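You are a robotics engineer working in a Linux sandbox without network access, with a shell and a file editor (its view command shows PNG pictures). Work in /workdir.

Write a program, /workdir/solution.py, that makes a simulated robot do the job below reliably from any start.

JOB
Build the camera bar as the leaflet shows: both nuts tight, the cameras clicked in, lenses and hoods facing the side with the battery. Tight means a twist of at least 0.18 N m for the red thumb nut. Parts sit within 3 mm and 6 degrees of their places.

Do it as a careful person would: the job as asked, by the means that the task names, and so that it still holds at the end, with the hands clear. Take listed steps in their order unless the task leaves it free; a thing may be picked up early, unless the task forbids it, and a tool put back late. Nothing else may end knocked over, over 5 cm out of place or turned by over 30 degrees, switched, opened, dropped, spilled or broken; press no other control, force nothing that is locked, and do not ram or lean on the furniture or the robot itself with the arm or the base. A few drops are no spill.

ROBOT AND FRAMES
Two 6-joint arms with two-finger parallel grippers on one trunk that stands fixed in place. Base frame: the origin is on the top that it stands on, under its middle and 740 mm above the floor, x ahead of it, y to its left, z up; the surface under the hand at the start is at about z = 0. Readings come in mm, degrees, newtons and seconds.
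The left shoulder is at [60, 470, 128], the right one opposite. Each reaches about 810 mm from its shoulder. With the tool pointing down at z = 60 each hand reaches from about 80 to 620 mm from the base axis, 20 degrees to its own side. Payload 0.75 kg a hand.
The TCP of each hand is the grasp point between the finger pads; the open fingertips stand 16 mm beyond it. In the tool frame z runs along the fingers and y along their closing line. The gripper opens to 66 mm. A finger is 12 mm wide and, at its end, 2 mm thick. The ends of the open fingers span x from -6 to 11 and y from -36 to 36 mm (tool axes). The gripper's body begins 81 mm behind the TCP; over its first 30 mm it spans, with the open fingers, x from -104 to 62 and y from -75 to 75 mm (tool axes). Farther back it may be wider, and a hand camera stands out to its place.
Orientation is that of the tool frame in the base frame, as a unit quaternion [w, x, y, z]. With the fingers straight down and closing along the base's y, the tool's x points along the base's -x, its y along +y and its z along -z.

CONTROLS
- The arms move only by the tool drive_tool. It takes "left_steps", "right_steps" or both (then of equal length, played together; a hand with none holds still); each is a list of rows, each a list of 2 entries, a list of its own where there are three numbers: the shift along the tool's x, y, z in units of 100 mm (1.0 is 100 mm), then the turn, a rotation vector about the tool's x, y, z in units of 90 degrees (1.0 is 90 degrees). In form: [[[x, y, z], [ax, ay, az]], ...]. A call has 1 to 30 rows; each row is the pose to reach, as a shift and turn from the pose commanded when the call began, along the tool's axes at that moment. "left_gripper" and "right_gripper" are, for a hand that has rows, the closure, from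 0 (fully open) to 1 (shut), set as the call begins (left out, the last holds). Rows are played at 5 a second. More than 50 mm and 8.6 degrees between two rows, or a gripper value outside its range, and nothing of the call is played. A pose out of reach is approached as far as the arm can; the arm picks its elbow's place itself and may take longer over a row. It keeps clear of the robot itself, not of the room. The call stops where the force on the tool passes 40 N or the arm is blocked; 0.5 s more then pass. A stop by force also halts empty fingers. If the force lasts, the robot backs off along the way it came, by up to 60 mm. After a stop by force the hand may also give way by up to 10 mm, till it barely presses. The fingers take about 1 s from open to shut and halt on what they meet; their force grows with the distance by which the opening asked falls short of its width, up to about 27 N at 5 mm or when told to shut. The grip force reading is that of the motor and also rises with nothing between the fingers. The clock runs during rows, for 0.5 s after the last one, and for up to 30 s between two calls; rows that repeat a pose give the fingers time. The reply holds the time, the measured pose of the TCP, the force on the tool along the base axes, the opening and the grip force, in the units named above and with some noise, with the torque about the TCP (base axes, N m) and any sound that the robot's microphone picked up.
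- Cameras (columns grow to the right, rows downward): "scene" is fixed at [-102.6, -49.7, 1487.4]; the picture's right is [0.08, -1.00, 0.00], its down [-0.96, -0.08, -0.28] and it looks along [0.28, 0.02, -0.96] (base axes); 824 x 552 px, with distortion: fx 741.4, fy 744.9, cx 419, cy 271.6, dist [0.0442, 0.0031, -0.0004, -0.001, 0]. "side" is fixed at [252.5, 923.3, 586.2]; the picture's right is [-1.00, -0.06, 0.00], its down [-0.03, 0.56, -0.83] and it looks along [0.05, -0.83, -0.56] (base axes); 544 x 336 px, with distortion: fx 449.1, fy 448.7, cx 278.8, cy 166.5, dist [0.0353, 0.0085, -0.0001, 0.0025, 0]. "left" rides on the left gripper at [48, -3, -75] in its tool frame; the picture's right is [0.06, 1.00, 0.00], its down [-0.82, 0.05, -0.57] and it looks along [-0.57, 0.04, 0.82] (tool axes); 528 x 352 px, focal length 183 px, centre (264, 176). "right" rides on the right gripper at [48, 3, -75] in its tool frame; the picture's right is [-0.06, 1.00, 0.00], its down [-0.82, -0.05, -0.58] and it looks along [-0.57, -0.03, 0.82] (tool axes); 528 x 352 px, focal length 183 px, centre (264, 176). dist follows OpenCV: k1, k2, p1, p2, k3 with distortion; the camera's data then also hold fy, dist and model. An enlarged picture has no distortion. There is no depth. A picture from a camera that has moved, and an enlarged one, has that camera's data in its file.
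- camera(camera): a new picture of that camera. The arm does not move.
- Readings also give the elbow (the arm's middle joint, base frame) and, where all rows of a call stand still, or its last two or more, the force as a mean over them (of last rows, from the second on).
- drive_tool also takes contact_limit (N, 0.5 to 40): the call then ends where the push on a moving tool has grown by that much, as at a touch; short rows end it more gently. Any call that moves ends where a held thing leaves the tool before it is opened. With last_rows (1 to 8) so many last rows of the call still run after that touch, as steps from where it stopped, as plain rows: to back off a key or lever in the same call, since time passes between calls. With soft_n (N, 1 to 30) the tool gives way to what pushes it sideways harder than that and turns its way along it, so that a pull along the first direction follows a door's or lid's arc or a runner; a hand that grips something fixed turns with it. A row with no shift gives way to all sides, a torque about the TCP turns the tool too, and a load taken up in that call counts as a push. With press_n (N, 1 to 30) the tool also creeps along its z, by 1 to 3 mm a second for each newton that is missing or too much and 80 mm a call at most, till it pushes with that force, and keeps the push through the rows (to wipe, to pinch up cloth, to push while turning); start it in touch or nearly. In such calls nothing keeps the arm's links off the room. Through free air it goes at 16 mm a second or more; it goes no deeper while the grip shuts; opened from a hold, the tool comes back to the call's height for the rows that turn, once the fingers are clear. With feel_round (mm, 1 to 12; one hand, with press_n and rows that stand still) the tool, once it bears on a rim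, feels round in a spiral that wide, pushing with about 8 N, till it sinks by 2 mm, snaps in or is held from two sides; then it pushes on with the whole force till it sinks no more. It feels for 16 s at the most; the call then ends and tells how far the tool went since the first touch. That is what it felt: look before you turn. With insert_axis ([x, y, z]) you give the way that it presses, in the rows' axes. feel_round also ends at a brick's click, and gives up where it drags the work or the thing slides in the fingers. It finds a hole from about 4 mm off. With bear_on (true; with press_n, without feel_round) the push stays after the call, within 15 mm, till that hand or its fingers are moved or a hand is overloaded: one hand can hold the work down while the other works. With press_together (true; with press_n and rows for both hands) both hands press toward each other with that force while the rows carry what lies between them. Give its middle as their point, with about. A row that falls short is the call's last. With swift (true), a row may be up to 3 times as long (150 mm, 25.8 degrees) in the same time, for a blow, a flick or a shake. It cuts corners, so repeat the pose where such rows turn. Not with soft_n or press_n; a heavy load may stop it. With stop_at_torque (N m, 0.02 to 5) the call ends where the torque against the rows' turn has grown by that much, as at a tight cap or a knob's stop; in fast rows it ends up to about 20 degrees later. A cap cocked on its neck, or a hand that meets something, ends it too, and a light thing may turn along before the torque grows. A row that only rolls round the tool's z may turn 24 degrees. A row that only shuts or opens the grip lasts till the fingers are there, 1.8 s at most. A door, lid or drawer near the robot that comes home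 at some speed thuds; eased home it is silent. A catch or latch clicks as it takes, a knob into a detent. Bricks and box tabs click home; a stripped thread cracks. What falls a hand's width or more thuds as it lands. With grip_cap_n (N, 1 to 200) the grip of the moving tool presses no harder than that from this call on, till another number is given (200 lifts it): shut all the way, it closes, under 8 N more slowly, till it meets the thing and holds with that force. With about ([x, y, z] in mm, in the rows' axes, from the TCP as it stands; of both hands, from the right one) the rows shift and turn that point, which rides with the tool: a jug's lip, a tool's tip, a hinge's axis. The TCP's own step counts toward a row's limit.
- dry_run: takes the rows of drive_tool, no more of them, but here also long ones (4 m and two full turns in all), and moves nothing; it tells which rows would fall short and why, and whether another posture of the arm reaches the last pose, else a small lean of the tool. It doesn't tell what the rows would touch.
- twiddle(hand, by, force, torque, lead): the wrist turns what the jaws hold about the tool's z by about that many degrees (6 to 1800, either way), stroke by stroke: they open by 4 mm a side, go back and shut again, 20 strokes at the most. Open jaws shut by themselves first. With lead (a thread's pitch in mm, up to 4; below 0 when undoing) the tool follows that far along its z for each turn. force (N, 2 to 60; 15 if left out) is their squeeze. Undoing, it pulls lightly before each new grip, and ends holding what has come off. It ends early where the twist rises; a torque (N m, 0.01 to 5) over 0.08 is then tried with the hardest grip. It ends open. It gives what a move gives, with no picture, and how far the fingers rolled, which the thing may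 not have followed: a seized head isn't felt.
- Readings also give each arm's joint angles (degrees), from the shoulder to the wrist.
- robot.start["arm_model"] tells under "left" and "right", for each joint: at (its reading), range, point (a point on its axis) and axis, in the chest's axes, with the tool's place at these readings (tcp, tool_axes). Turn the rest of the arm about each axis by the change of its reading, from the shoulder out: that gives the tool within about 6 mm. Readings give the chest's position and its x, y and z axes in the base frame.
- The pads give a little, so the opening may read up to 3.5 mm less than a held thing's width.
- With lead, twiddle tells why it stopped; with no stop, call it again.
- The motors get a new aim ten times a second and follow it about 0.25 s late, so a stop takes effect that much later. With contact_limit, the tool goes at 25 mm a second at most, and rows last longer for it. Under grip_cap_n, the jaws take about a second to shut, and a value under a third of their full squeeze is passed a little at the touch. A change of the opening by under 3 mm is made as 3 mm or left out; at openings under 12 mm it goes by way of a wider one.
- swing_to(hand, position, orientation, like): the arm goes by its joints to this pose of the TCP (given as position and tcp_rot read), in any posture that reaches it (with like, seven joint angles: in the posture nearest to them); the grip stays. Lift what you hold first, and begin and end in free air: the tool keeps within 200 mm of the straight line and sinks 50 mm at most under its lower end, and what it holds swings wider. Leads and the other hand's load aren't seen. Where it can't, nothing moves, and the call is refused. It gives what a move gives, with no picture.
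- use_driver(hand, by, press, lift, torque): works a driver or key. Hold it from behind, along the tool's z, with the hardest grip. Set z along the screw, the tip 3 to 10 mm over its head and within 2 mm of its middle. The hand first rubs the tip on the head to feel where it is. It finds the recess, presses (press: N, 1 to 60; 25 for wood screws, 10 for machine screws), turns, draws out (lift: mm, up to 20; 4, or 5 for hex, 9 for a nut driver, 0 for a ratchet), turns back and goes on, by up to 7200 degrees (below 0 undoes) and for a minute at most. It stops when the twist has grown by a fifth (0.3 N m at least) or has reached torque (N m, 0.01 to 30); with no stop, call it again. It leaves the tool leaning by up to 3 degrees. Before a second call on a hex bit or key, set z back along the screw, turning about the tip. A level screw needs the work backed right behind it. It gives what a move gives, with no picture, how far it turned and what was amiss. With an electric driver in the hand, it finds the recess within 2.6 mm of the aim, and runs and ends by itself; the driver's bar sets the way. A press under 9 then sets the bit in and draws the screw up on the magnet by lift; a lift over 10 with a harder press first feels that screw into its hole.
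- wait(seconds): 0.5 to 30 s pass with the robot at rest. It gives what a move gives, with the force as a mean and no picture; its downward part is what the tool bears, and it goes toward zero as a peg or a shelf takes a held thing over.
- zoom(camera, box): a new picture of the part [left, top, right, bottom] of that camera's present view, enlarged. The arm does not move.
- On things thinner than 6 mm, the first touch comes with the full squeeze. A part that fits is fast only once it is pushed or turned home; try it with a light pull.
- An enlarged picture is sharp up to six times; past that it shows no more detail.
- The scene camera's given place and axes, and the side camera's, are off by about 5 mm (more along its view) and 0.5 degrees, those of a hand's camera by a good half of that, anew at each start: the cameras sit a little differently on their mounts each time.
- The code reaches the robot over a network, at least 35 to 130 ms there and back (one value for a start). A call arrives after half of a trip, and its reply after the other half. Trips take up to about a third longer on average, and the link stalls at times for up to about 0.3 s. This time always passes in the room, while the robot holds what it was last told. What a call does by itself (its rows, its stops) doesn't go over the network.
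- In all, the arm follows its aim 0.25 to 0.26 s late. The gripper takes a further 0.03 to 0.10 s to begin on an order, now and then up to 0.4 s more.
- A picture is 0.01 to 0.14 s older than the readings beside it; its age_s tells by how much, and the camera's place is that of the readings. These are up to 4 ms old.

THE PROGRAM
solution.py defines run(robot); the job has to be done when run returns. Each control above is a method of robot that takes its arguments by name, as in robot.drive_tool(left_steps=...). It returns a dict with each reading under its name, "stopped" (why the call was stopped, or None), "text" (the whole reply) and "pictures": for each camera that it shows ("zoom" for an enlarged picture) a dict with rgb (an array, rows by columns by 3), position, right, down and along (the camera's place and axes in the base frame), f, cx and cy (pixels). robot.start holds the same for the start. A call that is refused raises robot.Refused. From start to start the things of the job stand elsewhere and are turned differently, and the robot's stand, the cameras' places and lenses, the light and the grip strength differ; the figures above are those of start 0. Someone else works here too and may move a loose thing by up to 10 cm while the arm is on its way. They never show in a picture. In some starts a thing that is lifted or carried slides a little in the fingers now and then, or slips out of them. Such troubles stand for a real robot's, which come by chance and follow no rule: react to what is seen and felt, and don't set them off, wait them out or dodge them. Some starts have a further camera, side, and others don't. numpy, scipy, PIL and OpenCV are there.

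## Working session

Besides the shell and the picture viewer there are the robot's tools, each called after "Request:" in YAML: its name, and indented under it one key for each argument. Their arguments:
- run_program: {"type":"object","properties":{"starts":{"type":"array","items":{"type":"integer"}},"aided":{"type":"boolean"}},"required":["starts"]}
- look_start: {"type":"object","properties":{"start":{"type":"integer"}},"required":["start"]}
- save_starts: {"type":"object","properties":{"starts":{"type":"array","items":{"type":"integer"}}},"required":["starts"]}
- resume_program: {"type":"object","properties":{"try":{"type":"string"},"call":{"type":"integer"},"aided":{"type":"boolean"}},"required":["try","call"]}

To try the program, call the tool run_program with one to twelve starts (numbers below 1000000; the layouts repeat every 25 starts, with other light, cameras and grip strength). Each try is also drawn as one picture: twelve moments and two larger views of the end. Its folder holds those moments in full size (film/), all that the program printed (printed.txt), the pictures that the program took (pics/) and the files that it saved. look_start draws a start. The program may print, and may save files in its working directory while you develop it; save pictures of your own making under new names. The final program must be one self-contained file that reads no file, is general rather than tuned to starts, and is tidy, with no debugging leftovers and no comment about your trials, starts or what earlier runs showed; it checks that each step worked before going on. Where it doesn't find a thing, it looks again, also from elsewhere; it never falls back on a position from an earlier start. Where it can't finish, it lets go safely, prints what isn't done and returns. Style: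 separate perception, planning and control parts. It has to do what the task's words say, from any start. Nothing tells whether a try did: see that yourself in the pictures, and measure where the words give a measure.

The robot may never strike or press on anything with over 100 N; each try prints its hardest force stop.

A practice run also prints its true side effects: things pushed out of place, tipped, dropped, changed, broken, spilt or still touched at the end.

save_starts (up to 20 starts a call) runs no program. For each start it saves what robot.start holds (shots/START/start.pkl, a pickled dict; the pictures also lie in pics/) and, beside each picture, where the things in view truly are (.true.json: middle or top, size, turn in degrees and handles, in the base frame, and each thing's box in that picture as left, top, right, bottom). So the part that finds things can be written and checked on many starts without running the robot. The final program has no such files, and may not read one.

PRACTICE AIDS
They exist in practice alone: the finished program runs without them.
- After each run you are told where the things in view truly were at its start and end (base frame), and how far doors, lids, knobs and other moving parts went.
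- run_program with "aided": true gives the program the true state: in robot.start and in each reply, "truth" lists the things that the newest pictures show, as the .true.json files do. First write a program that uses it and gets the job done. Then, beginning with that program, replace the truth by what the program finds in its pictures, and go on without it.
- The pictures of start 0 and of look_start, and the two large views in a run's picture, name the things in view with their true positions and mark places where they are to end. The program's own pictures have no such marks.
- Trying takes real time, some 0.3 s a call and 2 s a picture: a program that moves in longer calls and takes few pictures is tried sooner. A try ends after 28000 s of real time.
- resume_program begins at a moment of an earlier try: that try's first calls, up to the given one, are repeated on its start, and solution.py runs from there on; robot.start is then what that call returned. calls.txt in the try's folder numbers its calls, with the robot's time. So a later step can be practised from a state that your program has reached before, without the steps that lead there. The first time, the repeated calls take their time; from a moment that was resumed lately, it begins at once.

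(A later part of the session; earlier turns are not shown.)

```bash
cd /workdir && cat dev/ed.py; cat dev/harness.py | head -120
```

```text
def sub(p, old, new, n=1):
    p=p if '/' in p else 'src/'+p+'.py'
    s=open(p).read(); assert s.count(old)>=1, (p, old); open(p,'w').write(s.replace(old,new) if n==0 else s.replace(old,new,n))
def between(p, a, b, new):
    p=p if '/' in p else 'src/'+p+'.py'
    s=open(p).read(); i=s.index(a); j=s.index(b,i) if b else len(s); open(p,'w').write(s[:i]+new+s[j:])


# ---- development harness ----
import io as _io, os as _os, pickle as _pickle, time as _time, json as _json, traceback as _tb
np.set_printoptions(precision=2, suppress=True, linewidth=200)
_DEV = {"calls": 0, "job": None, "t0": _time.time(), "pics": 0}
_OPT = _json.load(open('/workdir/dev/options.json'))
def _fmt(a):
    if isinstance(a, (float, np.floating)): return '%.2f' % a
    if isinstance(a, tuple): return '(' + ' '.join(_fmt(x) for x in a) + ')'
    if isinstance(a, np.ndarray): return '[' + ' '.join('%g' % round(float(x), 2) for x in a.ravel()) + ']'
    return str(a)
class Halt(BaseException): pass
def log(*a):
    with open('log.txt', 'a') as f: print('%4d' % _DEV["calls"], *map(_fmt, a), file=f)
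def note_call(control, arguments, reply):
    _DEV["calls"] += 1
    lines = [l for l in reply["text"].split('\n') if 'sound' in l.lower() or 'heard' in l.lower() or 'microphone' in l.lower()]
    if reply.get("stopped") or lines: log('    !', control, reply.get("stopped"), lines)
    with open('replies.txt', 'a') as f: print(_DEV["calls"], control, {k: v for k, v in arguments.items() if 'steps' not in k}, '\n   ', reply["text"].replace('\n', ' | '), file=f)
def note_lag(q, move, lag):
    with open('lags.txt', 'a') as f: print(*np.r_[q, move, lag].round(3), file=f)
def extra_text(reply):
    return ' | '.join(l for l in reply["text"].split('\n') if not l.startswith(('left_', 'right_', 'chest', 'left joints', 'right joints')))
def describe(t):
    if t is None: return None
    return '%s cost %.1f %s tilt %s/%d end %s w %g' % (t.hand, t.cost, 'last' if t.last else 'relay', '-' if t.start is None else int(tilt_between((t.start @ t.grasp.pose)[:3, 2], -Z)), tilt_between((t.end @ t.grasp.pose)[:3, 2], -Z), _fmt(t.end[:3, 3].round()), t.grasp.width)
def pack(view):
    return dict(vars(view), image=view.image.round().clip(0, 255).astype(np.uint8), blockers=[(s.corners, p) for s, p in view.blockers])
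def unpack(d):
    view = View.__new__(View); vars(view).update(d); view.image = d["image"].astype(np.float32); view.blockers = []
    for corners, p in d["blockers"]:
        s = Shape()
        for c in corners: s.solid(c)
        view.blockers.append((s, p))
    return view
def dump(tag, **items):
    _os.makedirs('dumps', exist_ok=True)
    things = [(t.kind.name, t.pose, t in _DEV["job"].world.built) for t in _DEV["job"].world.things]
    items = {k: [pack(v) for v in x] if k == "views" else x for k, x in items.items()}
    _pickle.dump(dict(items, things=things), open('dumps/%04d_%s.pkl' % (_DEV["calls"], tag), 'wb'))
def keep_picture(view, items, tag):
    if not _OPT.get("pictures", True): return
    if tag in _OPT.get("views", ()):
        _os.makedirs('views', exist_ok=True); d = dict(vars(view), image=view.image.round().astype(np.uint8), blockers=[(s.corners, p) for s, p in view.blockers])
        _pickle.dump((d, [(next((k.name for k in PARTS + [FOOT] if k.shape is s), None), p) for s, p in items]), open('views/%04d_%s.pkl' % (_DEV["calls"], tag), 'wb'))
    im = (255 * (np.clip(view.image[:, :, ::-1], 0, 255) / 255.) ** 0.7).astype(np.uint8).copy()
    for k, (shape, pose) in enumerate(items):
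        c = Contour(view, shape, pose, [it for j, it in enumerate(items) if j != k])
        for p, h in zip(c.pixels, c.half):
            cv2.line(im, tuple(int(x) for x in (p - 0.4 * h) * 16), tuple(int(x) for x in (p + 0.4 * h) * 16), ((0, 255, 0), (255, 0, 255))[k % 2], 1, cv2.LINE_AA, 4)
    _os.makedirs('dbg', exist_ok=True); cv2.imwrite('dbg/%04d_%s.jpg' % (_DEV["calls"], tag), im)
class _P(_pickle.Pickler):
    def persistent_id(self, o):
        if o is _DEV.get("robot"): return "robot"
        return self.names.get(id(o))
class _U(_pickle.Unpickler):
    def persistent_load(self, n): return _DEV["robot"] if n == "robot" else globals()[n]
def checkpoint(tag, extra=None):
    job = _DEV["job"]; log('== checkpoint', tag, 'sim %.0f s, real %.0f s, cpu %.0f s' % (job.link.reading["time"], _time.time() - _DEV["t0"], _time.process_time()))
    job.scout.calibration.sightings = []
    _os.makedirs('state', exist_ok=True)
    with open('state/%d.pkl' % _DEV["calls"], 'wb') as f:
        p = _P(f); p.names = {id(v): k for k, v in globals().items() if isinstance(v, (type, Kind)) and (isinstance(v, Kind) or v.__module__ == __name__)}
        keep = vars(job).pop("look_round", None); p.dump((_DEV["calls"], job, extra))
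        if keep: job.look_round = keep
    if tag == _OPT.get("stop"): raise Halt()
def dev_begin(job):
    _DEV["robot"] = job.link.robot
    if job.link.reading.get("time", 1) > 0.5 or "left_position" not in job.link.reading: raise SystemExit
    _DEV["job"] = job
    return job
_run = run
def run(robot):
    _DEV["robot"] = robot
    if robot.start.get("time", 1) < 0.5:
        if _OPT.get("fresh"):
            job = dev_begin(Job(robot)); job.persist(job.look_round); checkpoint("surveyed")
            exec(open(_OPT["fresh"]).read(), globals()); script(job, None); return
        with contextlib.suppress(Halt): _run(robot)
        return
    _DEV["calls"], job, extra = _U(open(_OPT["resume"], 'rb')).load(); _DEV["job"] = job
    for old, new in zip(job.world.steps, leaflet_steps()):
        for k, v in vars(new).items():
            if k not in ("thing", "carriers", "fast") and (k not in vars(old) or k in ("place", "depth", "entry", "snug", "lean", "proud", "gate")): setattr(old, k, v)
    for s in job.world.steps:
        if "fast" not in vars(s): s.fast = s.thing is not None
        vars(s).setdefault("turns", 0.0)
    for o, k, v in ((job.world, "doubted", []), (job.world, "shunned", []), (job.link, "clicks", 0), (job.handler, "intent", None), (job.handler, "fumbles", 0), (job.world, "far", 720.0), (job.mover, "trails", dict.fromkeys(HANDS, ()))): vars(o).setdefault(k, v)
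    job.look_round = lambda: None
    if not isinstance(vars(job.world).get("missed"), dict): job.world.missed = {}
    for t in job.world.things: vars(t).setdefault('vetted', True); vars(t).setdefault('familiar', True)
    for t in job.world.things: t.pose = frame(Rotation.from_matrix(t.pose[:3, :3]).as_matrix(), t.pose[:3, 3])
    for arm in job.arms.values(): arm.synced = False
    try:
        if _OPT.get("script"): exec(open(_OPT["script"]).read(), globals()); script(job, extra)
        else: job.build()
    except Halt: pass
    except (Failure, Mishap) as trouble: job.give_up(trouble)

if _OPT.get("skip_nudge"):
    _lay_flat, _skipped = Fitter.lay_flat, set()
    def _lay(self, arm, kind, held):
        if kind in (RECORDER, BATTERY) and kind not in _skipped:
            _skipped.add(kind); log("SABOTAGE", kind.name)
            if kind is BATTERY: arm.grip(58.0)
        else: _lay_flat(self, arm, kind, held)
    Fitter.lay_flat = _lay
```

```bash
cd /workdir && cat src/c_vision.py
```

```text
# ======================================================================================
# PERCEPTION: pictures and the edges in them
# ======================================================================================

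class View:
    """One picture without distortion, with the camera's pose as it is read and as it is believed."""

    def __init__(self, picture):
        rgb = np.ascontiguousarray(picture["rgb"])
        self.focal = np.array([picture["f"], picture.get("fy", picture["f"])], float)
        self.centre = np.array([picture["cx"], picture["cy"]], float) - 0.5
        if np.any(picture.get("dist", 0)):
            matrix = np.array([[self.focal[0], 0, self.centre[0]], [0, self.focal[1], self.centre[1]], [0, 0, 1]])
            rgb = cv2.undistort(rgb, matrix, np.array(picture["dist"], float))
        self.image = cv2.GaussianBlur(rgb.astype(np.float32), (0, 0), 0.6)
        self.size = np.array(rgb.shape[1::-1])
        axes = np.column_stack([picture["right"], picture["down"], picture["along"]])
        self.read = frame(Rotation.from_matrix(axes).as_matrix(), picture["position"])
        self.pose, self.blockers, self.camera, self.joints, self.tool = self.read, [], None, None, None

    def around(self, point, radius, pixel):
        """The part of the picture within a radius of a point, scaled so that a pixel is that many mm there."""
        middle, depth = self.project(point)
        scale = min(depth / self.focal[0] / pixel, 1.5)
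        part, half = copy.copy(self), int(radius * self.focal[0] * scale / depth)
        low = np.maximum(middle * scale - half, 0).round()
        part.size = np.maximum(np.minimum(middle * scale + half, self.size * scale) - low, 8).astype(int)
        part.focal, part.centre = self.focal * scale, self.centre * scale - low
        matrix = np.column_stack([np.eye(2) * scale, -low])
        part.image = cv2.warpAffine(self.image, matrix, tuple(part.size), borderMode=cv2.BORDER_REPLICATE)
        return part

    def silhouette(self, shape, pose, grow=0):
        """The mask of the pixels that a shape covers, grown or shrunk by some pixels."""
        mask = np.zeros(self.size[::-1], np.uint8)
        for corners in shape.corners:
            pixels, depth = self.project(apply(pose, corners))
            if depth.min() > 5:
                cv2.fillConvexPoly(mask, cv2.convexHull(np.clip(pixels, -2e4, 2e4).round().astype(np.int32)), 1)
        disc = cv2.getStructuringElement(cv2.MORPH_ELLIPSE, (2 * abs(grow) + 1,) * 2)
        return (cv2.dilate if grow > 0 else cv2.erode)(mask, disc) > 0

    def unblocked(self, margin):
        """The mask of the pixels that are clear of the view's blockers."""
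        free = np.ones(self.size[::-1], bool)
        for shape, pose in self.blockers:
            free &= ~self.silhouette(shape, pose, margin)
        return free

    def project(self, points):
        local = apply(inverse(self.pose), points)
        depth = np.maximum(local[..., 2:], 1e-3)
        return local[..., :2] / depth * self.focal + self.centre, local[..., 2]

    def inside(self, pixels, margin=0):
        return np.all((pixels >= margin) & (pixels <= self.size - 1 - margin), axis=-1)

    def rays(self, pixels):
        flat = (np.asarray(pixels, float) - self.centre) / self.focal
        return np.concatenate([flat, np.ones_like(flat[..., :1])], axis=-1) @ self.pose[:3, :3].T

    def on_level(self, pixels, z):
        """Where the pixels' rays meet the level z."""
        rays, eye = self.rays(pixels), self.pose[:3, 3]
        return eye + rays * ((z - eye[2]) / rays[..., 2:])

    def hidden(self, points, others):
        """Which points are behind one of the (shape, pose) pairs or behind the view's own blockers."""
        hidden = np.zeros(len(points), bool)
        for shape, pose in itertools.chain(others, self.blockers):
            back = inverse(pose)
            hidden |= shape.hides(apply(back, self.pose[:3, 3]), apply(back, points))
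        return hidden

    def sample(self, pixels, image=None):
        pixels = np.asarray(pixels, np.float32)
        flat = pixels.reshape(-1, 2)
        padded = np.resize(flat, ((len(flat) // 1024 + 1) * 1024, 2)).reshape(-1, 1024, 2)
        image = self.image if image is None else image
        values = cv2.remap(image, padded, None, cv2.INTER_LINEAR, borderMode=cv2.BORDER_REPLICATE)
        return values.reshape((-1,) + image.shape[2:])[:len(flat)].reshape(pixels.shape[:-1] + image.shape[2:])


class Contour:
    """Short pieces of the edges that a view shows of a shape at a pose."""

    def __init__(self, view, shape, pose, others=(), spacing=11.0):
        table = shape.edges
        ends = [view.project(apply(pose, table[:, k:k + 3])) for k in (0, 3)]
        near = np.maximum(np.minimum(ends[0][1], ends[1][1]), 25.0)
        length = np.linalg.norm(table[:, 3:6] - table[:, :3], axis=1)
        span = np.minimum(np.linalg.norm(ends[1][0] - ends[0][0], axis=1), 2 * length * view.focal[0] / near)
        counts = np.clip(np.round(span / spacing), 1, 80).astype(int)
        index = np.repeat(np.arange(len(table)), counts)
        share = (np.concatenate([np.arange(n) for n in counts]) + 0.5) / counts[index]
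        self.index, self.share = index, share
        eye = apply(inverse(pose), view.pose[:3, 3])
        points, outward, weight = self.locate(table, eye)
        step = (table[index, 3:6] - table[index, :3]) / counts[index, None] * 0.4
        pixels, depth = view.project(apply(pose, points))
        keep = (weight > 0) & (depth > 20) & view.inside(pixels, 3)
        for offset in (-1, 1):
            probe = (points + 0.35 * outward + offset * step)[keep]
            keep[keep] = ~(shape.hides(eye, probe) | view.hidden(apply(pose, probe), others))
        half = (view.project(apply(pose, points + step))[0] - view.project(apply(pose, points - step))[0]) / 2
        size = np.linalg.norm(half, axis=1)
        keep &= size > 0.3
        self.index, self.share, self.points = index[keep], share[keep], points[keep]
        self.pixels, self.half = pixels[keep], half[keep]
        self.normal = unit(self.half[:, ::-1] * (1, -1))
        self.weight = weight[keep] * np.minimum(size[keep] / (0.4 * spacing), 1.0)
        self.offsets = self.strengths = None

    def locate(self, table, eye):
        """The pieces' middles as the eye sees them, the way out of the shape there, and their weights."""
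        row = table[self.index]
        along = unit(row[:, 3:6] - row[:, :3])
        axis = row[:, :3] + self.share[:, None] * (row[:, 3:6] - row[:, :3])
        n1, n2, radius = row[:, 6:9], row[:, 9:12], row[:, 12]
        sight = eye - axis
        rod = ~n1.any(axis=1)
        seen1, seen2 = (n1 * sight).sum(1) > radius, (n2 * sight).sum(1) > radius
        across = sight - along * (sight * along).sum(1, keepdims=True)
        side = unit(np.cross(along, across))
        side *= np.where(rod, np.where(np.arange(len(row)) % 2, 1, -1), np.sign((side * (n1 + n2)).sum(1)))[:, None]
        lean = np.clip(radius / np.maximum(np.linalg.norm(across, axis=1), 1e-6), 0, 0.9)[:, None]
        tangent = side * np.sqrt(1 - lean ** 2) + unit(across) * lean
        crease = (seen1 & seen2) | ((radius == 0) & ~rod)
        outward = np.where(crease[:, None], unit(n1 + n2), tangent)
        weight = row[:, 13] * (rod | seen1 | seen2) / np.where(crease, 1 + radius ** 2, 1)
        return axis + radius[:, None] * outward, outward, weight

    def search(self, view, reach, keep=3):
        """Finds the few strongest steps of colour across each piece, within reach pixels."""
        steps = np.arange(-reach - 1.5, reach + 1.6, 0.75)
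        lines = self.pixels[:, None] + np.linspace(-1, 1, 5)[:, None] * self.half[:, None]
        profile = view.sample(lines[:, :, None] + steps[:, None] * self.normal[:, None, None]).mean(axis=1)
        change = profile[:, 2:] - profile[:, :-2]
        grey = change.mean(axis=2, keepdims=True)
        slope = np.sqrt(grey[..., 0] ** 2 + 1.5 * ((change - grey) ** 2).sum(axis=2))
        before, here, after = slope[:, :-2], slope[:, 1:-1], slope[:, 2:]
        where = steps[2:-2] + 0.75 * 0.5 * (before - after) / np.minimum(before - 2 * here + after, -1e-6)
        contrast = here / (np.sqrt(profile[:, 2:-2].mean(axis=2) + 10.0) * 0.9)
        strength = np.where((here > before) & (here >= after), contrast ** 2 / (1 + contrast ** 2), 0.0)
        best = np.argsort(-strength, axis=1)[:, :keep]
        self.strengths = np.take_along_axis(strength, best, 1)
        self.offsets = np.where(self.strengths > 0, np.take_along_axis(where, best, 1), 1e3)
        return self

    def match(self, view, pose, blur):
        """How far each piece lies from its step in pixels, and how sure that match is (0 to 1)."""
        moved = ((view.project(apply(pose, self.points))[0] - self.pixels) * self.normal).sum(1)
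        apart = self.offsets - moved[:, None]
        odds = self.strengths * np.exp(-0.5 * (apart / blur) ** 2)
        total = odds.sum(1)
        return (odds * apart).sum(1) / (total + 1e-12), total / (total + 0.12)

    def rows(self, view, pose, pivot):
        """How the pieces move across their edges, in pixels, with a twist of the shape about the pivot."""
        world = apply(pose, self.points)
        local = apply(inverse(view.pose), world)
        scaled = self.normal * view.focal / local[:, 2:]
        gradient = np.column_stack([scaled, -(scaled * local[:, :2]).sum(1) / local[:, 2]]) @ view.pose[:3, :3].T
        return np.hstack([gradient, np.radians(np.cross(world - pivot, gradient))])


class EdgeMap:
    """How strong an edge of each of eight directions is near each pixel of an image."""

    def __init__(self, image, slack):
        image = cv2.GaussianBlur(image, (0, 0), 0.3 + 0.15 * slack)
        grey = image.mean(axis=2, keepdims=True)
        channels = np.concatenate([grey, 1.2 * (image - grey)], axis=2)
        scale = (1.0 + 0.15 * slack) / (np.sqrt(grey + 10.0) * 0.9 * 8 / 1.5)
        gx, gy = (cv2.Sobel(channels, cv2.CV_32F, *order) * scale for order in ((1, 0), (0, 1)))
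        xx, xy, yy = (cv2.GaussianBlur((a * b).sum(axis=2), (0, 0), 0.8) for a, b in ((gx, gx), (gx, gy), (gy, gy)))
        disc = cv2.getStructuringElement(cv2.MORPH_ELLIPSE, (2 * int(slack) + 1,) * 2)
        layers = []
        for angle in np.arange(8) * np.pi / 8:
            c, s = np.cos(angle), np.sin(angle)
            across, along = c * c * xx + 2 * c * s * xy + s * s * yy, s * s * xx - 2 * c * s * xy + c * c * yy
            energy = np.maximum(across - 4 * along, 0)
            layer = cv2.GaussianBlur(cv2.dilate(energy / (0.6 + energy), disc), (0, 0), 0.3 + 0.4 * slack)
            layers.append(layer - 0.5 * cv2.blur(layer, (8 * int(slack) + 9,) * 2))
        self.layers = np.pad(np.stack(layers).astype(np.float32), ((0, 0), (1, 1), (1, 1)))

    def score(self, pixels, normals, weights):
        """The mean response of pieces at pixels (placings, pieces, 2) with these normals and weights."""
        layer = np.round(np.arctan2(normals[..., 1], normals[..., 0]) * 8 / np.pi).astype(int) % 8
        u = np.clip(np.round(pixels[..., 0]).astype(int) + 1, 0, self.layers.shape[2] - 1)
        v = np.clip(np.round(pixels[..., 1]).astype(int) + 1, 0, self.layers.shape[1] - 1)
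        return self.layers[layer, v, u] @ weights / weights.sum()


def likely_poses(view, shape, pose, covariance, others=(), count=6, slack=3):
    """Tries many poses drawn from the covariance of a twist and returns the few that suit the edges best."""
    contour = Contour(view, shape, pose, others)
    if len(contour.points) < 5:
        return [pose]
    random = np.random.default_rng(0)
    chosen = random.permutation(len(contour.points))[:140]
    values, vectors = np.linalg.eigh(covariance)
    draws = random.standard_normal((12000, 6)) * 1.3
    twists = draws @ (vectors * np.sqrt(np.maximum(values, 0))).T
    spins = Rotation.from_rotvec(twists[:, 3:], degrees=True).as_matrix()
    world = (contour.points[chosen] @ pose[:3, :3].T) @ spins.transpose(0, 2, 1) + (pose[:3, 3] + twists[:, :3])[:, None]
    pixels = view.project(world)[0]
    scores = EdgeMap(view.image, slack).score(pixels, contour.normal[chosen], contour.weight[chosen])
    found = []
    for k in np.argsort(-scores)[:400]:
        if all(np.abs(pixels[k] - pixels[j]).mean() > 0.7 * slack for j in found):
            found.append(k)
            if len(found) == count:
                break
    return [nudged(pose, twists[k]) for k in found]


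class Fit:
    """The pose near a guess at which a shape's edges lie best on those in some views.

    score is the share of the edges that is found, seen their length in pieces, merit what speaks for the pose
    against other ways to lie, surprise its squared distance from the guess in standard deviations, credit the
    score less a toll for that, and information the inverse covariance of its twist from the pictures alone.
    """

    def __init__(self, views, shape, guess, doubt, others=(), reaches=(6, 4, 3, 2), start=None):
        self.pose, prior = guess if start is None else start, np.linalg.inv(doubt)
        for reach in reaches:
            contours = [(view, Contour(view, shape, self.pose, others).search(view, reach)) for view in views]
            for blur in reach * np.array([0.6, 0.45, 0.35, 0.3]):
                self.information, pull = np.eye(6) * 1e-6, -prior @ twist_between(guess, self.pose)
                for view, contour in contours:
                    apart, sure = contour.match(view, self.pose, blur)
                    rows = contour.rows(view, self.pose, self.pose[:3, 3])
                    weighted = rows.T * (sure * contour.weight / blur ** 2)
                    self.information, pull = self.information + weighted @ rows, pull + weighted @ apart
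                self.pose = nudged(self.pose, np.linalg.solve(self.information + prior, pull))
        self.seen = sum(contour.weight.sum() for _, contour in contours)
        self.score = sum(c.match(view, self.pose, 0.7)[1] @ c.weight for view, c in contours) / (self.seen + 2.0)
        self.doubt, self.merit = np.linalg.inv(self.information + prior), self.seen * (self.score - 0.45)
        moved = twist_between(guess, self.pose)
        self.surprise = min(moved @ prior @ moved, 50.0)
        self.credit = self.score - 0.004 * self.surprise

    @classmethod
    def anywhere(cls, view, shape, guess, doubt, others=(), count=6):
        """The best fit within the whole of the doubt, which may be many pixels wide."""
        starts = [guess] + likely_poses(view, shape, guess, doubt, others, count)
        return max((cls([view], shape, guess, doubt, others, (5, 3, 2), start) for start in starts),
                   key=lambda fit: fit.credit)

    @classmethod
    def closely(cls, views, shape, guess, doubt, others=()):
        """The best fit in a wide view, the first one, refined with closer views."""
        rough = cls.anywhere(views[0], shape, guess, doubt, others)
        starts = [rough.pose] + [guess] * int(rough.surprise > 6)
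        return max((cls(views, shape, guess, doubt, others, start=start) for start in starts), key=lambda fit: fit.credit)


class Lie:
    """How a loose thing lies in some views: the fit of its shape, and whether that is flat on its level or askew.

    expected tells that it lies much as it was guessed to.
    """

    FLAT = np.diag([4.0, 4.0, 0.6, 0.25, 0.25, 4.0]) ** 2
    ASKEW = np.diag([4.0, 4.0, 6.0, 10.0, 10.0, 6.0]) ** 2

    def __init__(self, views, kind, guess, flat, others):
        self.views, self.kind, self.others, self.flat, self.expected = views, kind, others, flat, True
        self.fit = Fit.closely(views, kind.shape, guess, self.FLAT if flat else self.ASKEW / 4, others)

    def reconsider(self, level):
        """Tries all ways in which the thing could lie there, and takes one that suits clearly better."""
        base = np.r_[apply(self.fit.pose, self.kind.middle)[:2], level]
        for flat, doubt in ((True, self.FLAT), (False, self.ASKEW)):
            starts = self.likely_ways(base, flat)[:14]
            rough = [Fit(self.views[:1], self.kind.shape, start, doubt, self.others, (7, 5, 3, 2)) for start in starts]
            fits = [Fit(self.views, self.kind.shape, starts[k], doubt, self.others, start=rough[k].pose)
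                    for k in np.argsort([-fit.merit for fit in rough])[:5]]
            best = max(fits, key=lambda fit: fit.merit, default=self.fit)
            log("  reconsidered", flat, self.fit.score, self.fit.merit, best.score, best.merit, best.pose[2, :3])  # DEV
            if best.merit > self.fit.merit + (1.5 + 0.02 * best.seen) * (-1 if flat and not self.flat else 1):
                self.fit, self.flat, self.expected = best, flat, False
        if self.kind in ENDS:
            end, length = ENDS[self.kind]
            fits = [Fit(self.views, self.kind.shape, pose, self.FLAT / 4, self.others)
                    for pose in (self.fit.pose, self.fit.pose @ shift(z=length) @ turn(0, 180))]
            ends = [Fit(self.views, end, fit.pose, self.FLAT / 25, (), (4, 2)) for fit in fits]
            merits = [fit.seen * (fit.score - 0.27) for fit in ends]
            log("  ends", fits[0].score, fits[1].score, *merits)  # DEV
            if fits[1].score > fits[0].score - 0.15 and merits[1] > merits[0] + 0.5:
                self.fit = fits[1]

    def convinces(self, familiar):
        """Whether the thing is there; as many a box suits some way to lie, a new one has to show its colour too."""
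        view, kind, fit = self.views[-1], self.kind, self.fit
        if familiar and self.expected:
            return shows(view, kind, fit)
        return fit.score > (0.45 if kind is NUT else 0.6) and coloured(view, kind, fit.pose) and self.has_own_edges()

    def has_own_edges(self):
        """Whether the close view shows the thing's edges also where known things have none."""
        view = self.views[-1]
        contour = Contour(view, self.kind.shape, self.fit.pose, self.others).search(view, 2)
        weight = contour.weight.copy()
        for shape, pose in self.others:
            known = Contour(view, shape, pose, spacing=6.0).pixels
            weight[np.linalg.norm(contour.pixels[:, None] - known, axis=-1).min(axis=1, initial=np.inf) < 8] = 0.0
        log("   own edges", contour.match(view, self.fit.pose, 1.0)[1] @ weight / (weight.sum() + 2.0), weight.sum())  # DEV
        return contour.match(view, self.fit.pose, 1.0)[1] @ weight > (0.3 if self.kind is NUT else 0.45) * (weight.sum() + 2.0)

    def likely_ways(self, base, flat):
        """For each way to lie and each half turn, the pose near a point that suits the wide view best, in their order."""
        view, kind, random = self.views[0], self.kind, np.random.default_rng(0)
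        edges, reach = EdgeMap(view.image, 3), min(10 + kind.size.max() / 7, 28)
        slides = np.array(list(itertools.product(*[np.arange(-reach, reach, 2.5)] * 2, (0,) if flat else (0, 12))))
        leans = [np.eye(4)] + [turn(axis, angle) for axis in (0, 1) for angle in (-22, 22, 45) if not flat]
        found = []
        for rest, lean, yaws in itertools.product(kind.rests, leans, np.arange(0, 360, 10).reshape(2, -1)):
            tried = []
            for spin in (turn(2, yaw) @ lean @ LYING[rest] for yaw in yaws):
                pose = shift(*base + kind.height(spin) / 2 * Z) @ spin @ shift(*-kind.middle)
                contour = Contour(view, kind.shape, pose, self.others)
                some = random.permutation(len(contour.points))[:50]
                if len(some) > 5:
                    pixels = view.project(apply(pose, contour.points[some]) + slides[:, None])[0]
                    scores = edges.score(pixels, contour.normal[some], contour.weight[some])
                    tried.append((scores.max(), shift(*slides[scores.argmax()]) @ pose))
            found += sorted(tried, key=lambda entry: -entry[0])[:1]
        return [pose for _, pose in sorted(found, key=lambda entry: -entry[0])]


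def fit_pinched(views, kind, guess, pinch, others):
    """The fit of a thing between the finger pads, where it can slide along them and turn about their closing line."""
    def fit_near(pose, slide, swing):
        lever = np.eye(6)
        lever[:3, 3:] = np.radians(np.cross(np.eye(3), pose[:3, 3] - pinch[:3, 3])).T
        doubt = lever @ doubt_in(pinch, [slide, 0.8, slide, 0.7, swing, 0.7]) @ lever.T
        return Fit.closely(views, kind.shape, pose, doubt, others)

    fit = fit_near(guess, 2.0, 3.0)
    if fit.score > 0.64:
        return fit
    swung = [pinch @ turn(1, angle) @ inverse(pinch) @ guess for angle in (-36, -18, 0, 18, 36)]
    slid = max((fit_near(pose, 9.0, 7.0) for pose in swung), key=lambda fit: fit.merit)
    log("  slid?", fit.score, slid.score, slid.seen, twist_between(guess, slid.pose))  # DEV
    return slid if slid.score > max(fit.score + 0.08, 0.62) else fit


def tints(image):
    """Redness, blueness and lightness on a logarithmic scale."""
    red, green, blue = np.moveaxis(np.log(image + 4.0), -1, 0)
    return np.stack([red - green, blue - green, (red + green + blue) / 3], axis=-1)


def coloured(view, kind, pose):
    """Whether what a view shows within a kind's outline could be its colour."""
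    tint, free = tints(view.image), view.unblocked(0)
    body = tint[view.silhouette(kind.shape, pose, -2) & free]
    ring = tint[view.silhouette(kind.shape, pose, 22) & ~view.silhouette(kind.shape, pose, 4) & free]
    if not len(body) or not len(ring):
        return False
    seen = np.median(body, axis=0) - Z * np.median(ring[:, 2])
    log("   colour", seen)  # DEV
    return all(low < value < high for value, (low, high) in zip(seen, CLOSE_COLOURS[kind.colour]))


def shows(view, kind, fit):
    """Whether a fit is good enough to be a thing of its kind; a knurled nut may be told by its redness instead."""
    if kind is not NUT or fit.score > 0.62:
        return fit.score > 0.5
    redness, body = tints(view.image)[..., 0], view.silhouette(kind.shape, fit.pose, -2) & view.unblocked(0)
    return fit.score > 0.2 and body.any() and (redness[body] > np.percentile(redness, 20) + 0.3).mean() > 0.7


def tints_on_face(view, pose, points, normal, others):
    """The tints at those points of a face that a view shows from well in front, with nothing in their way."""
    points = apply(pose, points + normal)
    pixels, depth = view.project(points)
    facing = unit(view.pose[:3, 3] - points) @ (pose[:3, :3] @ normal) > 0.3
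    return tints(view.sample(pixels))[facing & (depth > 0) & view.inside(pixels, 3) & ~view.hidden(points, others)]


def label_vote(view, pose, others):
    """1 if a view shows the label where a battery at a pose has it, -1 if it shows the blue body there, else 0."""
    label = tints_on_face(view, pose, BATTERY.spots[:, 0], Y, others)
    body = tints(view.image[view.silhouette(BATTERY.shape, pose, -1)])
    if len(label) < 2 or not len(body):
        return 0
    blue = np.r_[unit(COLOURS["blue"][:2]), 0.0]
    log("   label", np.percentile(body @ blue, 80) - label @ blue)  # DEV
    return 1 if np.median(label @ blue) < np.percentile(body @ blue, 80) - 0.2 else -1


def lens_vote(view, pose, others):
    """1 if a view shows a camera's lenses darker than nearly all round them, -1 if it shows none there, else 0."""
    circle, contrasts = np.array([turn(1, angle)[:3, 0] for angle in range(0, 360, 30)]), []
    for x, z, radius in LENSES:
        inner, outer = (tints_on_face(view, pose, (x, -14, z) + size * circle, -Y, others)[:, 2]
                        for size in (0.4 * radius, radius + 2.5))
        if min(len(inner), len(outer)) > 6:
            contrasts.append(np.percentile(outer, 30) - np.median(inner))
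    log("   lenses", np.array(contrasts)) if contrasts else None  # DEV
    return int(np.median(contrasts) > 0.33) - int(np.median(contrasts) < 0.17) if len(contrasts) > 1 else 0


def wall_votes(view, pose):
    """For each lookalike of a hood, 1 if the view shows its back wall, -1 if it shows the background there, else 0."""
    redness, free = tints(cv2.GaussianBlur(view.image, (0, 0), 1.0))[..., 0], view.unblocked(2)
    inner, outer = ([view.silhouette(HOOD.shape, pose @ alike, grow) for alike in HOOD.lookalikes] for grow in (-3, 3))
    votes = np.zeros(2)
    for k in (0, 1):
        wall, roof = inner[k] & ~outer[1 - k] & free, inner[0] & inner[1] & free
        beside = (cv2.dilate(wall.astype(np.uint8), np.ones((41, 41))) > 0) & ~outer[0] & ~outer[1] & free
        if min(wall.sum(), roof.sum(), beside.sum()) > 400:
            own, body = (np.median(redness[part]) - np.median(redness[beside]) for part in (wall, roof))
            log("   wall", k, wall.sum(), own, body)  # DEV
            votes[k] = (body > 0.15) * (int(own > 0.7 * body) - int(own < 0.35 * body))
    return votes


def votes_in(view, kind, pose, others=()):
    """How well each of a kind's lookalikes suits a view."""
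    if kind is HOOD:
        return wall_votes(view, pose)
    vote = {CAMERA: lens_vote, BATTERY: label_vote}.get(kind)
    return np.array([vote(view, pose @ alike, others) if vote else 0 for alike in kind.lookalikes], float)
```

```bash
cd /workdir && cat src/d_calibration.py src/e_survey.py
```

```text
# ======================================================================================
# PERCEPTION: where the hands and the cameras truly are
# ======================================================================================

class Calibration:
    """Estimates the joints' offsets, the cameras' mounts and the arms' mounts from sightings of the foot.

    nominal holds the arms as the readings describe them, kinematics the arms where they truly stand.
    """

    SLICES = {"left": slice(0, 18), "right": slice(18, 36), "scene": slice(36, 42), "foot": slice(42, 45)}
    ARM_SPREAD = [1.0, 0.5, 0.5, 2.5, 2.5, 3.5] + [3.0, 3.0, 3.5, 0.35, 0.35, 0.35] + [3.0, 3.0, 2.0, 0.5, 0.5, 0.1]
    SPREAD = np.array(ARM_SPREAD * 2 + [5.0, 5.0, 10.0, 0.5, 0.5, 0.5] + [30.0, 30.0, 5.0])
    JITTER = np.diag([0.25, 0.25, 0.3, 0.08, 0.08, 0.06]) ** 2

    def __init__(self, start):
        self.nominal, self.kinematics = ({hand: Kinematics(hand, start) for hand in HANDS} for _ in range(2))
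        self.begin(np.eye(4))

    def begin(self, foot):
        self.values, self.covariance = np.zeros(len(self.SPREAD)), np.diag(self.SPREAD ** 2)
        self.foot_guess, self.sightings = FOOT.levelled(foot, 0.0), []

    def offsets(self, hand):
        return self.values[self.SLICES[hand]][:6]

    def camera(self, view, values=None):
        """Where a view's camera truly is."""
        own = (self.values if values is None else values)[self.SLICES[view.camera]]
        if view.camera == "scene":
            return nudged(view.read, own)
        arm = self.nominal[view.camera]
        true, read = arm.forward([view.joints + own[:6], view.joints])
        mount = nudged(arm.shoulder, own[12:]) @ inverse(arm.shoulder)
        return mount @ true @ inverse(read) @ view.read @ nudged(np.eye(4), own[6:12])

    def foot(self, values=None):
        x, y, yaw = (self.values if values is None else values)[self.SLICES["foot"]]
        return nudged(self.foot_guess, np.array([x, y, 0, 0, 0, yaw]))

    def _seen(self, view, values):
        return view.read @ inverse(self.camera(view, values)) @ self.foot(values)

    def _jacobian(self, view):
        here = self._seen(view, self.values)
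        jacobian = np.zeros((6, len(self.values)))
        for k in itertools.chain(*(range(s.start, s.stop) for s in (self.SLICES[view.camera], self.SLICES["foot"]))):
            moved = self.values.copy()
            moved[k] += 0.01
            jacobian[:, k] = twist_between(here, self._seen(view, moved)) / 0.01
        return here, jacobian

    def foot_doubt(self, view):
        """The covariance of the twist by which the foot may seem to be off in this view."""
        jacobian = self._jacobian(view)[1]
        return jacobian @ self.covariance @ jacobian.T + 4 * self.JITTER

    def add(self, view, foot, information):
        """Takes in the pose at which the view shows the foot, with the information matrix of its twist."""
        weight = np.linalg.inv(np.linalg.inv(information) + self.JITTER)
        self.sightings.append((view, view.read @ inverse(view.pose) @ foot, weight))
        for _ in range(4):
            normal, pull = np.diag(self.SPREAD ** -2), -self.values / self.SPREAD ** 2
            for seen_in, seen, weight in self.sightings:
                expected, jacobian = self._jacobian(seen_in)
                miss = twist_between(expected, seen)
                trust = weight / (1 + miss @ weight @ miss / 40)
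                normal, pull = normal + jacobian.T @ trust @ jacobian, pull + jacobian.T @ trust @ miss
            self.covariance = np.linalg.inv(normal)
            self.values = self.values + self.covariance @ pull

        for hand in HANDS:
            self.kinematics[hand].shoulder = nudged(self.nominal[hand].shoulder, self.values[self.SLICES[hand]][12:])


# ======================================================================================
# PERCEPTION: finding things anywhere on the table
# ======================================================================================

def joined(tiles):
    """One picture from enlarged pictures of a camera that has not moved."""
    focal = tiles[0]["f"]
    corners = np.array([(np.array([(0, 0), tile["rgb"].shape[1::-1]]) - (tile["cx"], tile["cy"])) * focal / tile["f"]
                        for tile in tiles])
    low = corners[:, 0].min(axis=0)
    size = tuple(np.ceil(corners[:, 1].max(axis=0) - low).astype(int))
    total = np.zeros(size[::-1] + (4,), np.float32)
    for tile, corner in zip(tiles, corners[:, 0]):
        scale = focal / tile["f"]
        ramp = np.minimum.outer(*(np.minimum(np.arange(n), np.arange(n)[::-1]) for n in tile["rgb"].shape[:2]))
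        layers = (np.dstack([tile["rgb"], np.ones(ramp.shape)]) * ramp[..., None]).astype(np.float32)
        total += cv2.warpAffine(layers, np.column_stack([np.eye(2) * scale, corner - low + (scale - 1) / 2]), size)
    return dict(tiles[0], rgb=total[..., :3] / np.maximum(total[..., 3:], 1e-6), cx=-low[0], cy=-low[1])


def table_grid(step, z=0.0):
    """Points all over the table's top, or over it."""
    x, y = np.meshgrid(np.arange(-30, 730, step), np.arange(-660, 660, step), indexing="ij")
    return np.dstack([x, y, np.full(x.shape, z)])


class Plan:
    """What a view shows on one level, as if seen from straight above."""

    def __init__(self, view, step, z):
        self.points = table_grid(step, z)
        self.pixels, depth = view.project(self.points)
        self.known = view.inside(self.pixels) & (depth > 0)
        self.image = view.sample(self.pixels, cv2.GaussianBlur(view.image, (0, 0), 0.3 * step))


class Survey:
    """Finds things in one view by their outlines and colours; the wooden top tells what is grey in its light.

    With effort 0 it expects them to lie as usual, with 1 in any way and also on the foot, with 2 askew as well.
    level_at tells what a thing would lie on at a point, and doubt_at what to take off a kind's mark there.
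    """

    WOOD, DAYLIGHT = np.array([0.15, -0.44, 0.0]), np.array([-0.6, 0.8])
    ABOVE = View({"rgb": np.zeros((400, 400, 3)), "f": 1e4, "cx": 200, "cy": 200,
                  "right": X, "down": -Y, "along": -Z, "position": (0, 0, 1e4)})

    def __init__(self, view, level_at, doubt_at, effort=0):
        self.view, self.level_at, self.doubt_at, self.effort = copy.copy(view), level_at, doubt_at, effort
        self.plain, self.free, self.taken, self.marks = view, view.unblocked(2).astype(np.float32), [], {}
        plan = Plan(view, 10.0, 0.0)
        top = tints(plan.image[plan.known])
        top = top[top[:, 2] > 3.0]
        if len(top) < 50:
            raise Mishap("the table is not in view")
        self.grey = np.median(top[top[:, 1] < np.percentile(top[:, 1], 35)], axis=0) - self.WOOD

    def take(self, kind, pose):
        """Leaves what this thing covers out of further searches."""
        if any(other is kind and at is pose for other, at in self.taken):
            return
        self.taken.append((kind, pose))
        if kind is not TRAY:
            self.view.blockers = self.view.blockers + [(kind.shape, pose)]
        if kind is not TRAY and not (kind is FOOT and self.effort):
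            self.free[self.view.silhouette(kind.shape, pose, 2)] = 0

    def likeness(self, image, kind):
        """How well each pixel has a kind's hue, and its lightness."""
        red, blue, spread, _ = COLOURS[kind.colour]
        tint = tints(image) - self.grey
        off = tint[..., :2] - (red, blue)
        if red == 0:
            off -= np.clip(off @ self.DAYLIGHT, 0, 0.2)[..., None] * self.DAYLIGHT
        hue = np.exp(-0.5 * (off ** 2).sum(axis=-1) / spread ** 2)
        return hue.astype(np.float32), tint[..., 2].astype(np.float32)

    def candidates(self, kind, rest, count):
        """The poses at which the top of a kind that lies in some way suits the view best."""
        lying = kind.rests[rest]
        size = np.abs(lying[:3, :3]) @ kind.size
        outline = Contour(self.ABOVE, kind.shape, lying, spacing=np.clip(size[:2].max() / 10, 4, 14))
        points = apply(lying, outline.points)
        step, height = 2.0 if size.max() < 150 else 3.5, np.median(points[:, 2])
        plan = Plan(self.view, step, height + 2)
        layers = np.pad(EdgeMap(plan.image, 1).layers[:, 1:-1, 1:-1], ((0, 0), (70, 70), (70, 70)))
        hue, light = self.likeness(plan.image, kind)
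        colour = 0.8 * hue + np.float32({"white": 0.25, "metal": 0.25, "dark": -0.1}.get(kind.colour, 0)) * light
        rows, columns = hue.shape
        offsets = np.indices((2 * int(np.hypot(*size[:2]) / 2 / step) + 9,) * 2).transpose(1, 2, 0)
        offsets = (offsets - offsets.mean()) * step
        best, best_yaw = np.full(hue.shape, -1.0), np.zeros(hue.shape)
        period = 360 if kind is FOOT else 90 if abs(size[0] - size[1]) < 1 else 180
        for yaw in np.arange(0, period, np.clip(600 / size[:2].max(), 3, 15)):
            spin = turn(2, yaw)[:2, :2]
            normals = (outline.normal * (1, -1)) @ spin.T
            directions = np.round(np.arctan2(normals[:, 0], normals[:, 1]) * 8 / np.pi).astype(int) % 8
            total = np.zeros(hue.shape, np.float32)
            for (row, column), layer, weight in zip((points[:, :2] @ spin.T / step).round().astype(int) + 70,
                                                    directions, outline.weight / outline.weight.sum()):
                total += np.float32(weight) * layers[layer, row:row + rows, column:column + columns]
            outside = (np.abs(offsets @ spin) - size[:2] / 2).max(axis=-1)
            within, ring = outside < -1, (outside > 1) & (outside < 4 * step)
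            kernel = (within / within.sum() - ring / ring.sum()).astype(np.float32)
            total += cv2.filter2D(colour, -1, kernel)
            best_yaw[total > best] = yaw
            best = np.maximum(best, total)
        best = np.where(plan.known, (best + 0.3 * cv2.blur(hue, (9, 9))) * self.view.sample(plan.pixels, self.free), 0)
        found = []
        while len(found) < count and best.max() > 0.35:
            row, column = np.unravel_index(best.argmax(), best.shape)
            level = self.level_at(plan.points[row, column]) if kind in PARTS else 0.0
            x, y, _ = self.view.on_level(plan.pixels[row, column], level + height)
            found.append(kind.resting(rest, x, y, level, best_yaw[row, column]))
            cv2.circle(best, (int(column), int(row)), int(0.6 * size[:2].min() / step) + 5, 0.0, -1)
        return found

    def examine(self, kind, pose):
        """A mark for a kind near a pose (None if that place is hidden), and the pose that earns it."""
        scale = np.linalg.norm(kind.size)
        view = self.view.around(apply(pose, kind.middle), 0.6 * scale + 30, 0.45 + scale / 400)
        if self.effort < 2:
            fit = Fit([view], kind.shape, pose, np.diag([6, 6, 0.2, 0.05, 0.05, 6]) ** 2, reaches=(7, 4, 2.5))
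        else:
            fit = Fit.anywhere(view, kind.shape, shift(z=5) @ pose, np.diag([7, 7, 4, 12, 12, 10]) ** 2, count=4)
        free = self.view.sample(self.view.project(view.on_level(np.indices(view.size).T, 0.0))[0], self.free) > 0.9
        body = Shape().block((-10, -10, 99), (10, 10, 100)) if kind is UPRIGHT and pose[2, 2] > 0.9 else kind.shape
        whole = view.silhouette(body, fit.pose, -1)
        ring = view.silhouette(body, fit.pose, 9) & ~view.silhouette(body, fit.pose, 2) & free
        if (whole & free).sum() <= 0.4 * whole.sum() or not ring.any():
            return None, pose
        hue, light = self.likeness(view.image, kind)
        stands_out = np.median(light[whole & free]) - np.median(light[ring]) - COLOURS[kind.colour][3]
        hue, hue_around = hue[whole & free].mean(), hue[ring].mean()
        mark = fit.score * min(hue / 0.45, 1) * np.clip(1 + 1.5 * stands_out, 0, 1) + 0.3 * (hue - hue_around)
        return mark + (0.2 if kind in (NUT, TRAY) else 0.12 if kind is UPRIGHT else 0.0), fit.pose

    def marked(self, kind, count, rests):
        """Marks and poses for a kind that lies in one of these ways, the best first."""
        marked = []
        for rest in rests:
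            for pose in self.candidates(kind, rest, count + 5):
                middle = apply(pose, kind.middle)
                turned = shift(*middle) @ turn(2, 180) @ shift(*-middle) @ pose
                marked += [self.examine(kind, guess) for guess in ([pose, turned] if kind in (FOOT, HOOD) else [pose])]
        marked = [(mark - self.doubt_at(kind, apply(pose, kind.middle)), pose) for mark, pose in marked if mark is not None]
        return sorted(marked, key=lambda entry: -entry[0])

    def has_room(self, kind, pose):
        rivals = [other.boxes.at(at) for other, at in self.taken if other in (PARTS if kind in PARTS else (FOOT, TRAY))]
        return all(kind.boxes.at(pose).clearance(boxes) > (-3 if self.effort < 2 else -6) for boxes in rivals)

    def find(self, wanted, least):
        """(kind, pose) pairs for up to so many things of each wanted kind that earn a least mark, the clearest first."""
        found = []
        for bar, kind in itertools.product((0.92, least), wanted):
            missing = wanted[kind] - sum(other is kind for other, _ in found)
            if missing > 0 and kind not in self.marks:
                self.marks[kind] = self.marked(kind, missing, list(kind.rests)[:None if self.effort else kind.usual])
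            for mark, pose in self.marks.get(kind, ()):
                if mark > bar and missing > 0 and self.has_room(kind, pose):
                    found.append((kind, pose))
                    log("  found", kind.name, round(mark, 2), apply(pose, kind.middle), pose[2, :3].round(1))  # DEV
                    self.take(kind, pose)
                    missing -= 1
        return found

    def right_edge(self):
        """How far to the right the wooden top reaches at least, up to the wall; zero if the view does not tell."""
        plan = Plan(self.view, 4.0, 0.0)
        seen = plan.known & (self.view.sample(plan.pixels, self.free) > 0.9)
        wood = seen & (np.linalg.norm((tints(plan.image) - self.grey - self.WOOD)[..., :2], axis=-1) < 0.17)
        first = wood.argmax(axis=1)
        edges = -plan.points[0, first, 1]
        edges = edges[wood.any(axis=1) & seen[np.arange(len(first)), np.maximum(first - 3, 0)] & (edges > 550)]
        return np.percentile(edges, 25) if len(edges) > 25 else 0.0

    def leaflet(self):
        """The pose of the leaflet, which leans back and faces the robot; if unsure, as near as it could stand."""
        view = self.view.around(np.array([560.0, 0, 100]), 520, 2.8)
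        fit = Fit.anywhere(view, LEAFLET.shape, shift(500), np.diag([50, 70, 4, 0.3, 0.5, 2]) ** 2, count=8)
        log("  leaflet", fit.score, fit.pose[:3, 3])  # DEV
        if fit.score < 0.55:
            return shift(460)
        self.take(LEAFLET, fit.pose)
        return fit.pose
```

```bash
cd /workdir && grep -h " leaflet " runs/0[34]*/log.txt | awk '{print $3, $4, $5}' | sort -n | awk '{printf "%s %s %s | ", $1,$2,$3} END {print NR}' | cut -c1-2500
```

```text
0.82 [519.53 -42.1 | 0.82 [519.78 -42.39 | 0.82 [520.68 3 | 0.82 [527.81 -45.11 | 0.82 [527.83 -45.14 | 0.83 [474.39 -3.97 | 0.83 [475.26 8.15 | 0.83 [475.26 8.15 | 0.83 [513.48 7.25 | 0.83 [513.48 7.25 | 0.83 [514.65 5.8 | 0.83 [514.86 5.73 | 0.83 [515.25 -46.23 | 0.83 [516.45 -45.79 | 0.83 [517.47 10.11 | 0.83 [517.56 -43.68 | 0.83 [517.71 -43.46 | 0.83 [518.83 27.91 | 0.83 [518.85 27.84 | 0.83 [519.03 27.71 | 0.83 [519.23 7.69 | 0.83 [519.8 43.06 | 0.83 [519.83 42.96 | 0.83 [519.85 43.16 | 0.83 [520.13 8.34 | 0.83 [520.21 8.61 | 0.83 [520.6 2.92 | 0.83 [520.67 -4.95 | 0.83 [521.1 -39.13 | 0.83 [521.1 -39.13 | 0.83 [521.43 -37.97 | 0.83 [522.43 9.74 | 0.83 [522.74 9.87 | 0.83 [523.56 4.92 | 0.83 [523.56 4.92 | 0.83 [525.35 -7.73 | 0.83 [529.64 -47.52 | 0.84 [451.82 19.12 | 0.84 [463.97 -36.87 | 0.84 [467.1 21.85 | 0.84 [467.1 21.85 | 0.84 [469.47 7.4 | 0.84 [469.57 7.31 | 0.84 [474.62 -36.73 | 0.84 [511.47 -37.45 | 0.84 [511.47 -37.45 | 0.84 [514.74 -36.55 | 0.84 [514.95 -36.67 | 0.84 [515.01 -36.78 | 0.84 [516.96 -39.31 | 0.84 [517.19 -39.33 | 0.84 [517.74 2.54 | 0.84 [519.22 10.46 | 0.84 [520.47 14.58 | 0.84 [520.72 -55.19 | 0.84 [520.81 -39.57 | 0.84 [521.01 -41.52 | 0.84 [522.04 -57.24 | 0.84 [522.06 -52.56 | 0.84 [524.62 -36.42 | 0.84 [532.23 15.37 | 0.84 [541.25 -41.36 | 0.85 [451.75 15.17 | 0.85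 [451.75 15.17 | 0.85 [464.9 13.26 | 0.85 [465.89 7.54 | 0.85 [466.41 7.55 | 0.85 [466.64 12.53 | 0.85 [466.71 12.71 | 0.85 [466.77 12.6 | 0.85 [466.82 0.97 | 0.85 [466.82 12.55 | 0.85 [466.83 0.95 | 0.85 [468.18 -3.52 | 0.85 [468.53 -3.41 | 0.85 [471.49 17.57 | 0.85 [471.5 17.57 | 0.85 [471.59 17.53 | 0.85 [471.6 17.53 | 0.85 [511.2 -39.57 | 0.85 [511.48 -39.73 | 0.85 [512.1 -4.83 | 0.85 [513.86 -29.47 | 0.85 [513.86 -29.47 | 0.85 [513.98 -29.41 | 0.85 [514.92 -12.63 | 0.85 [518.36 -46.98 | 0.85 [518.36 -46.98 | 0.85 [518.44 -39.31 | 0.85 [518.84 -39.05 | 0.85 [518.89 20.58 | 0.85 [518.92 -4.76 | 0.85 [519.02 -39.07 | 0.85 [519.34 -20.59 | 0.85 [519.77 26.98 | 0.85 [520.98 -40.31 | 0.85 [524.48 -48.48 | 0.85 [524.5 -48.49 | 0.85 [524.57 -48.38 | 99
```

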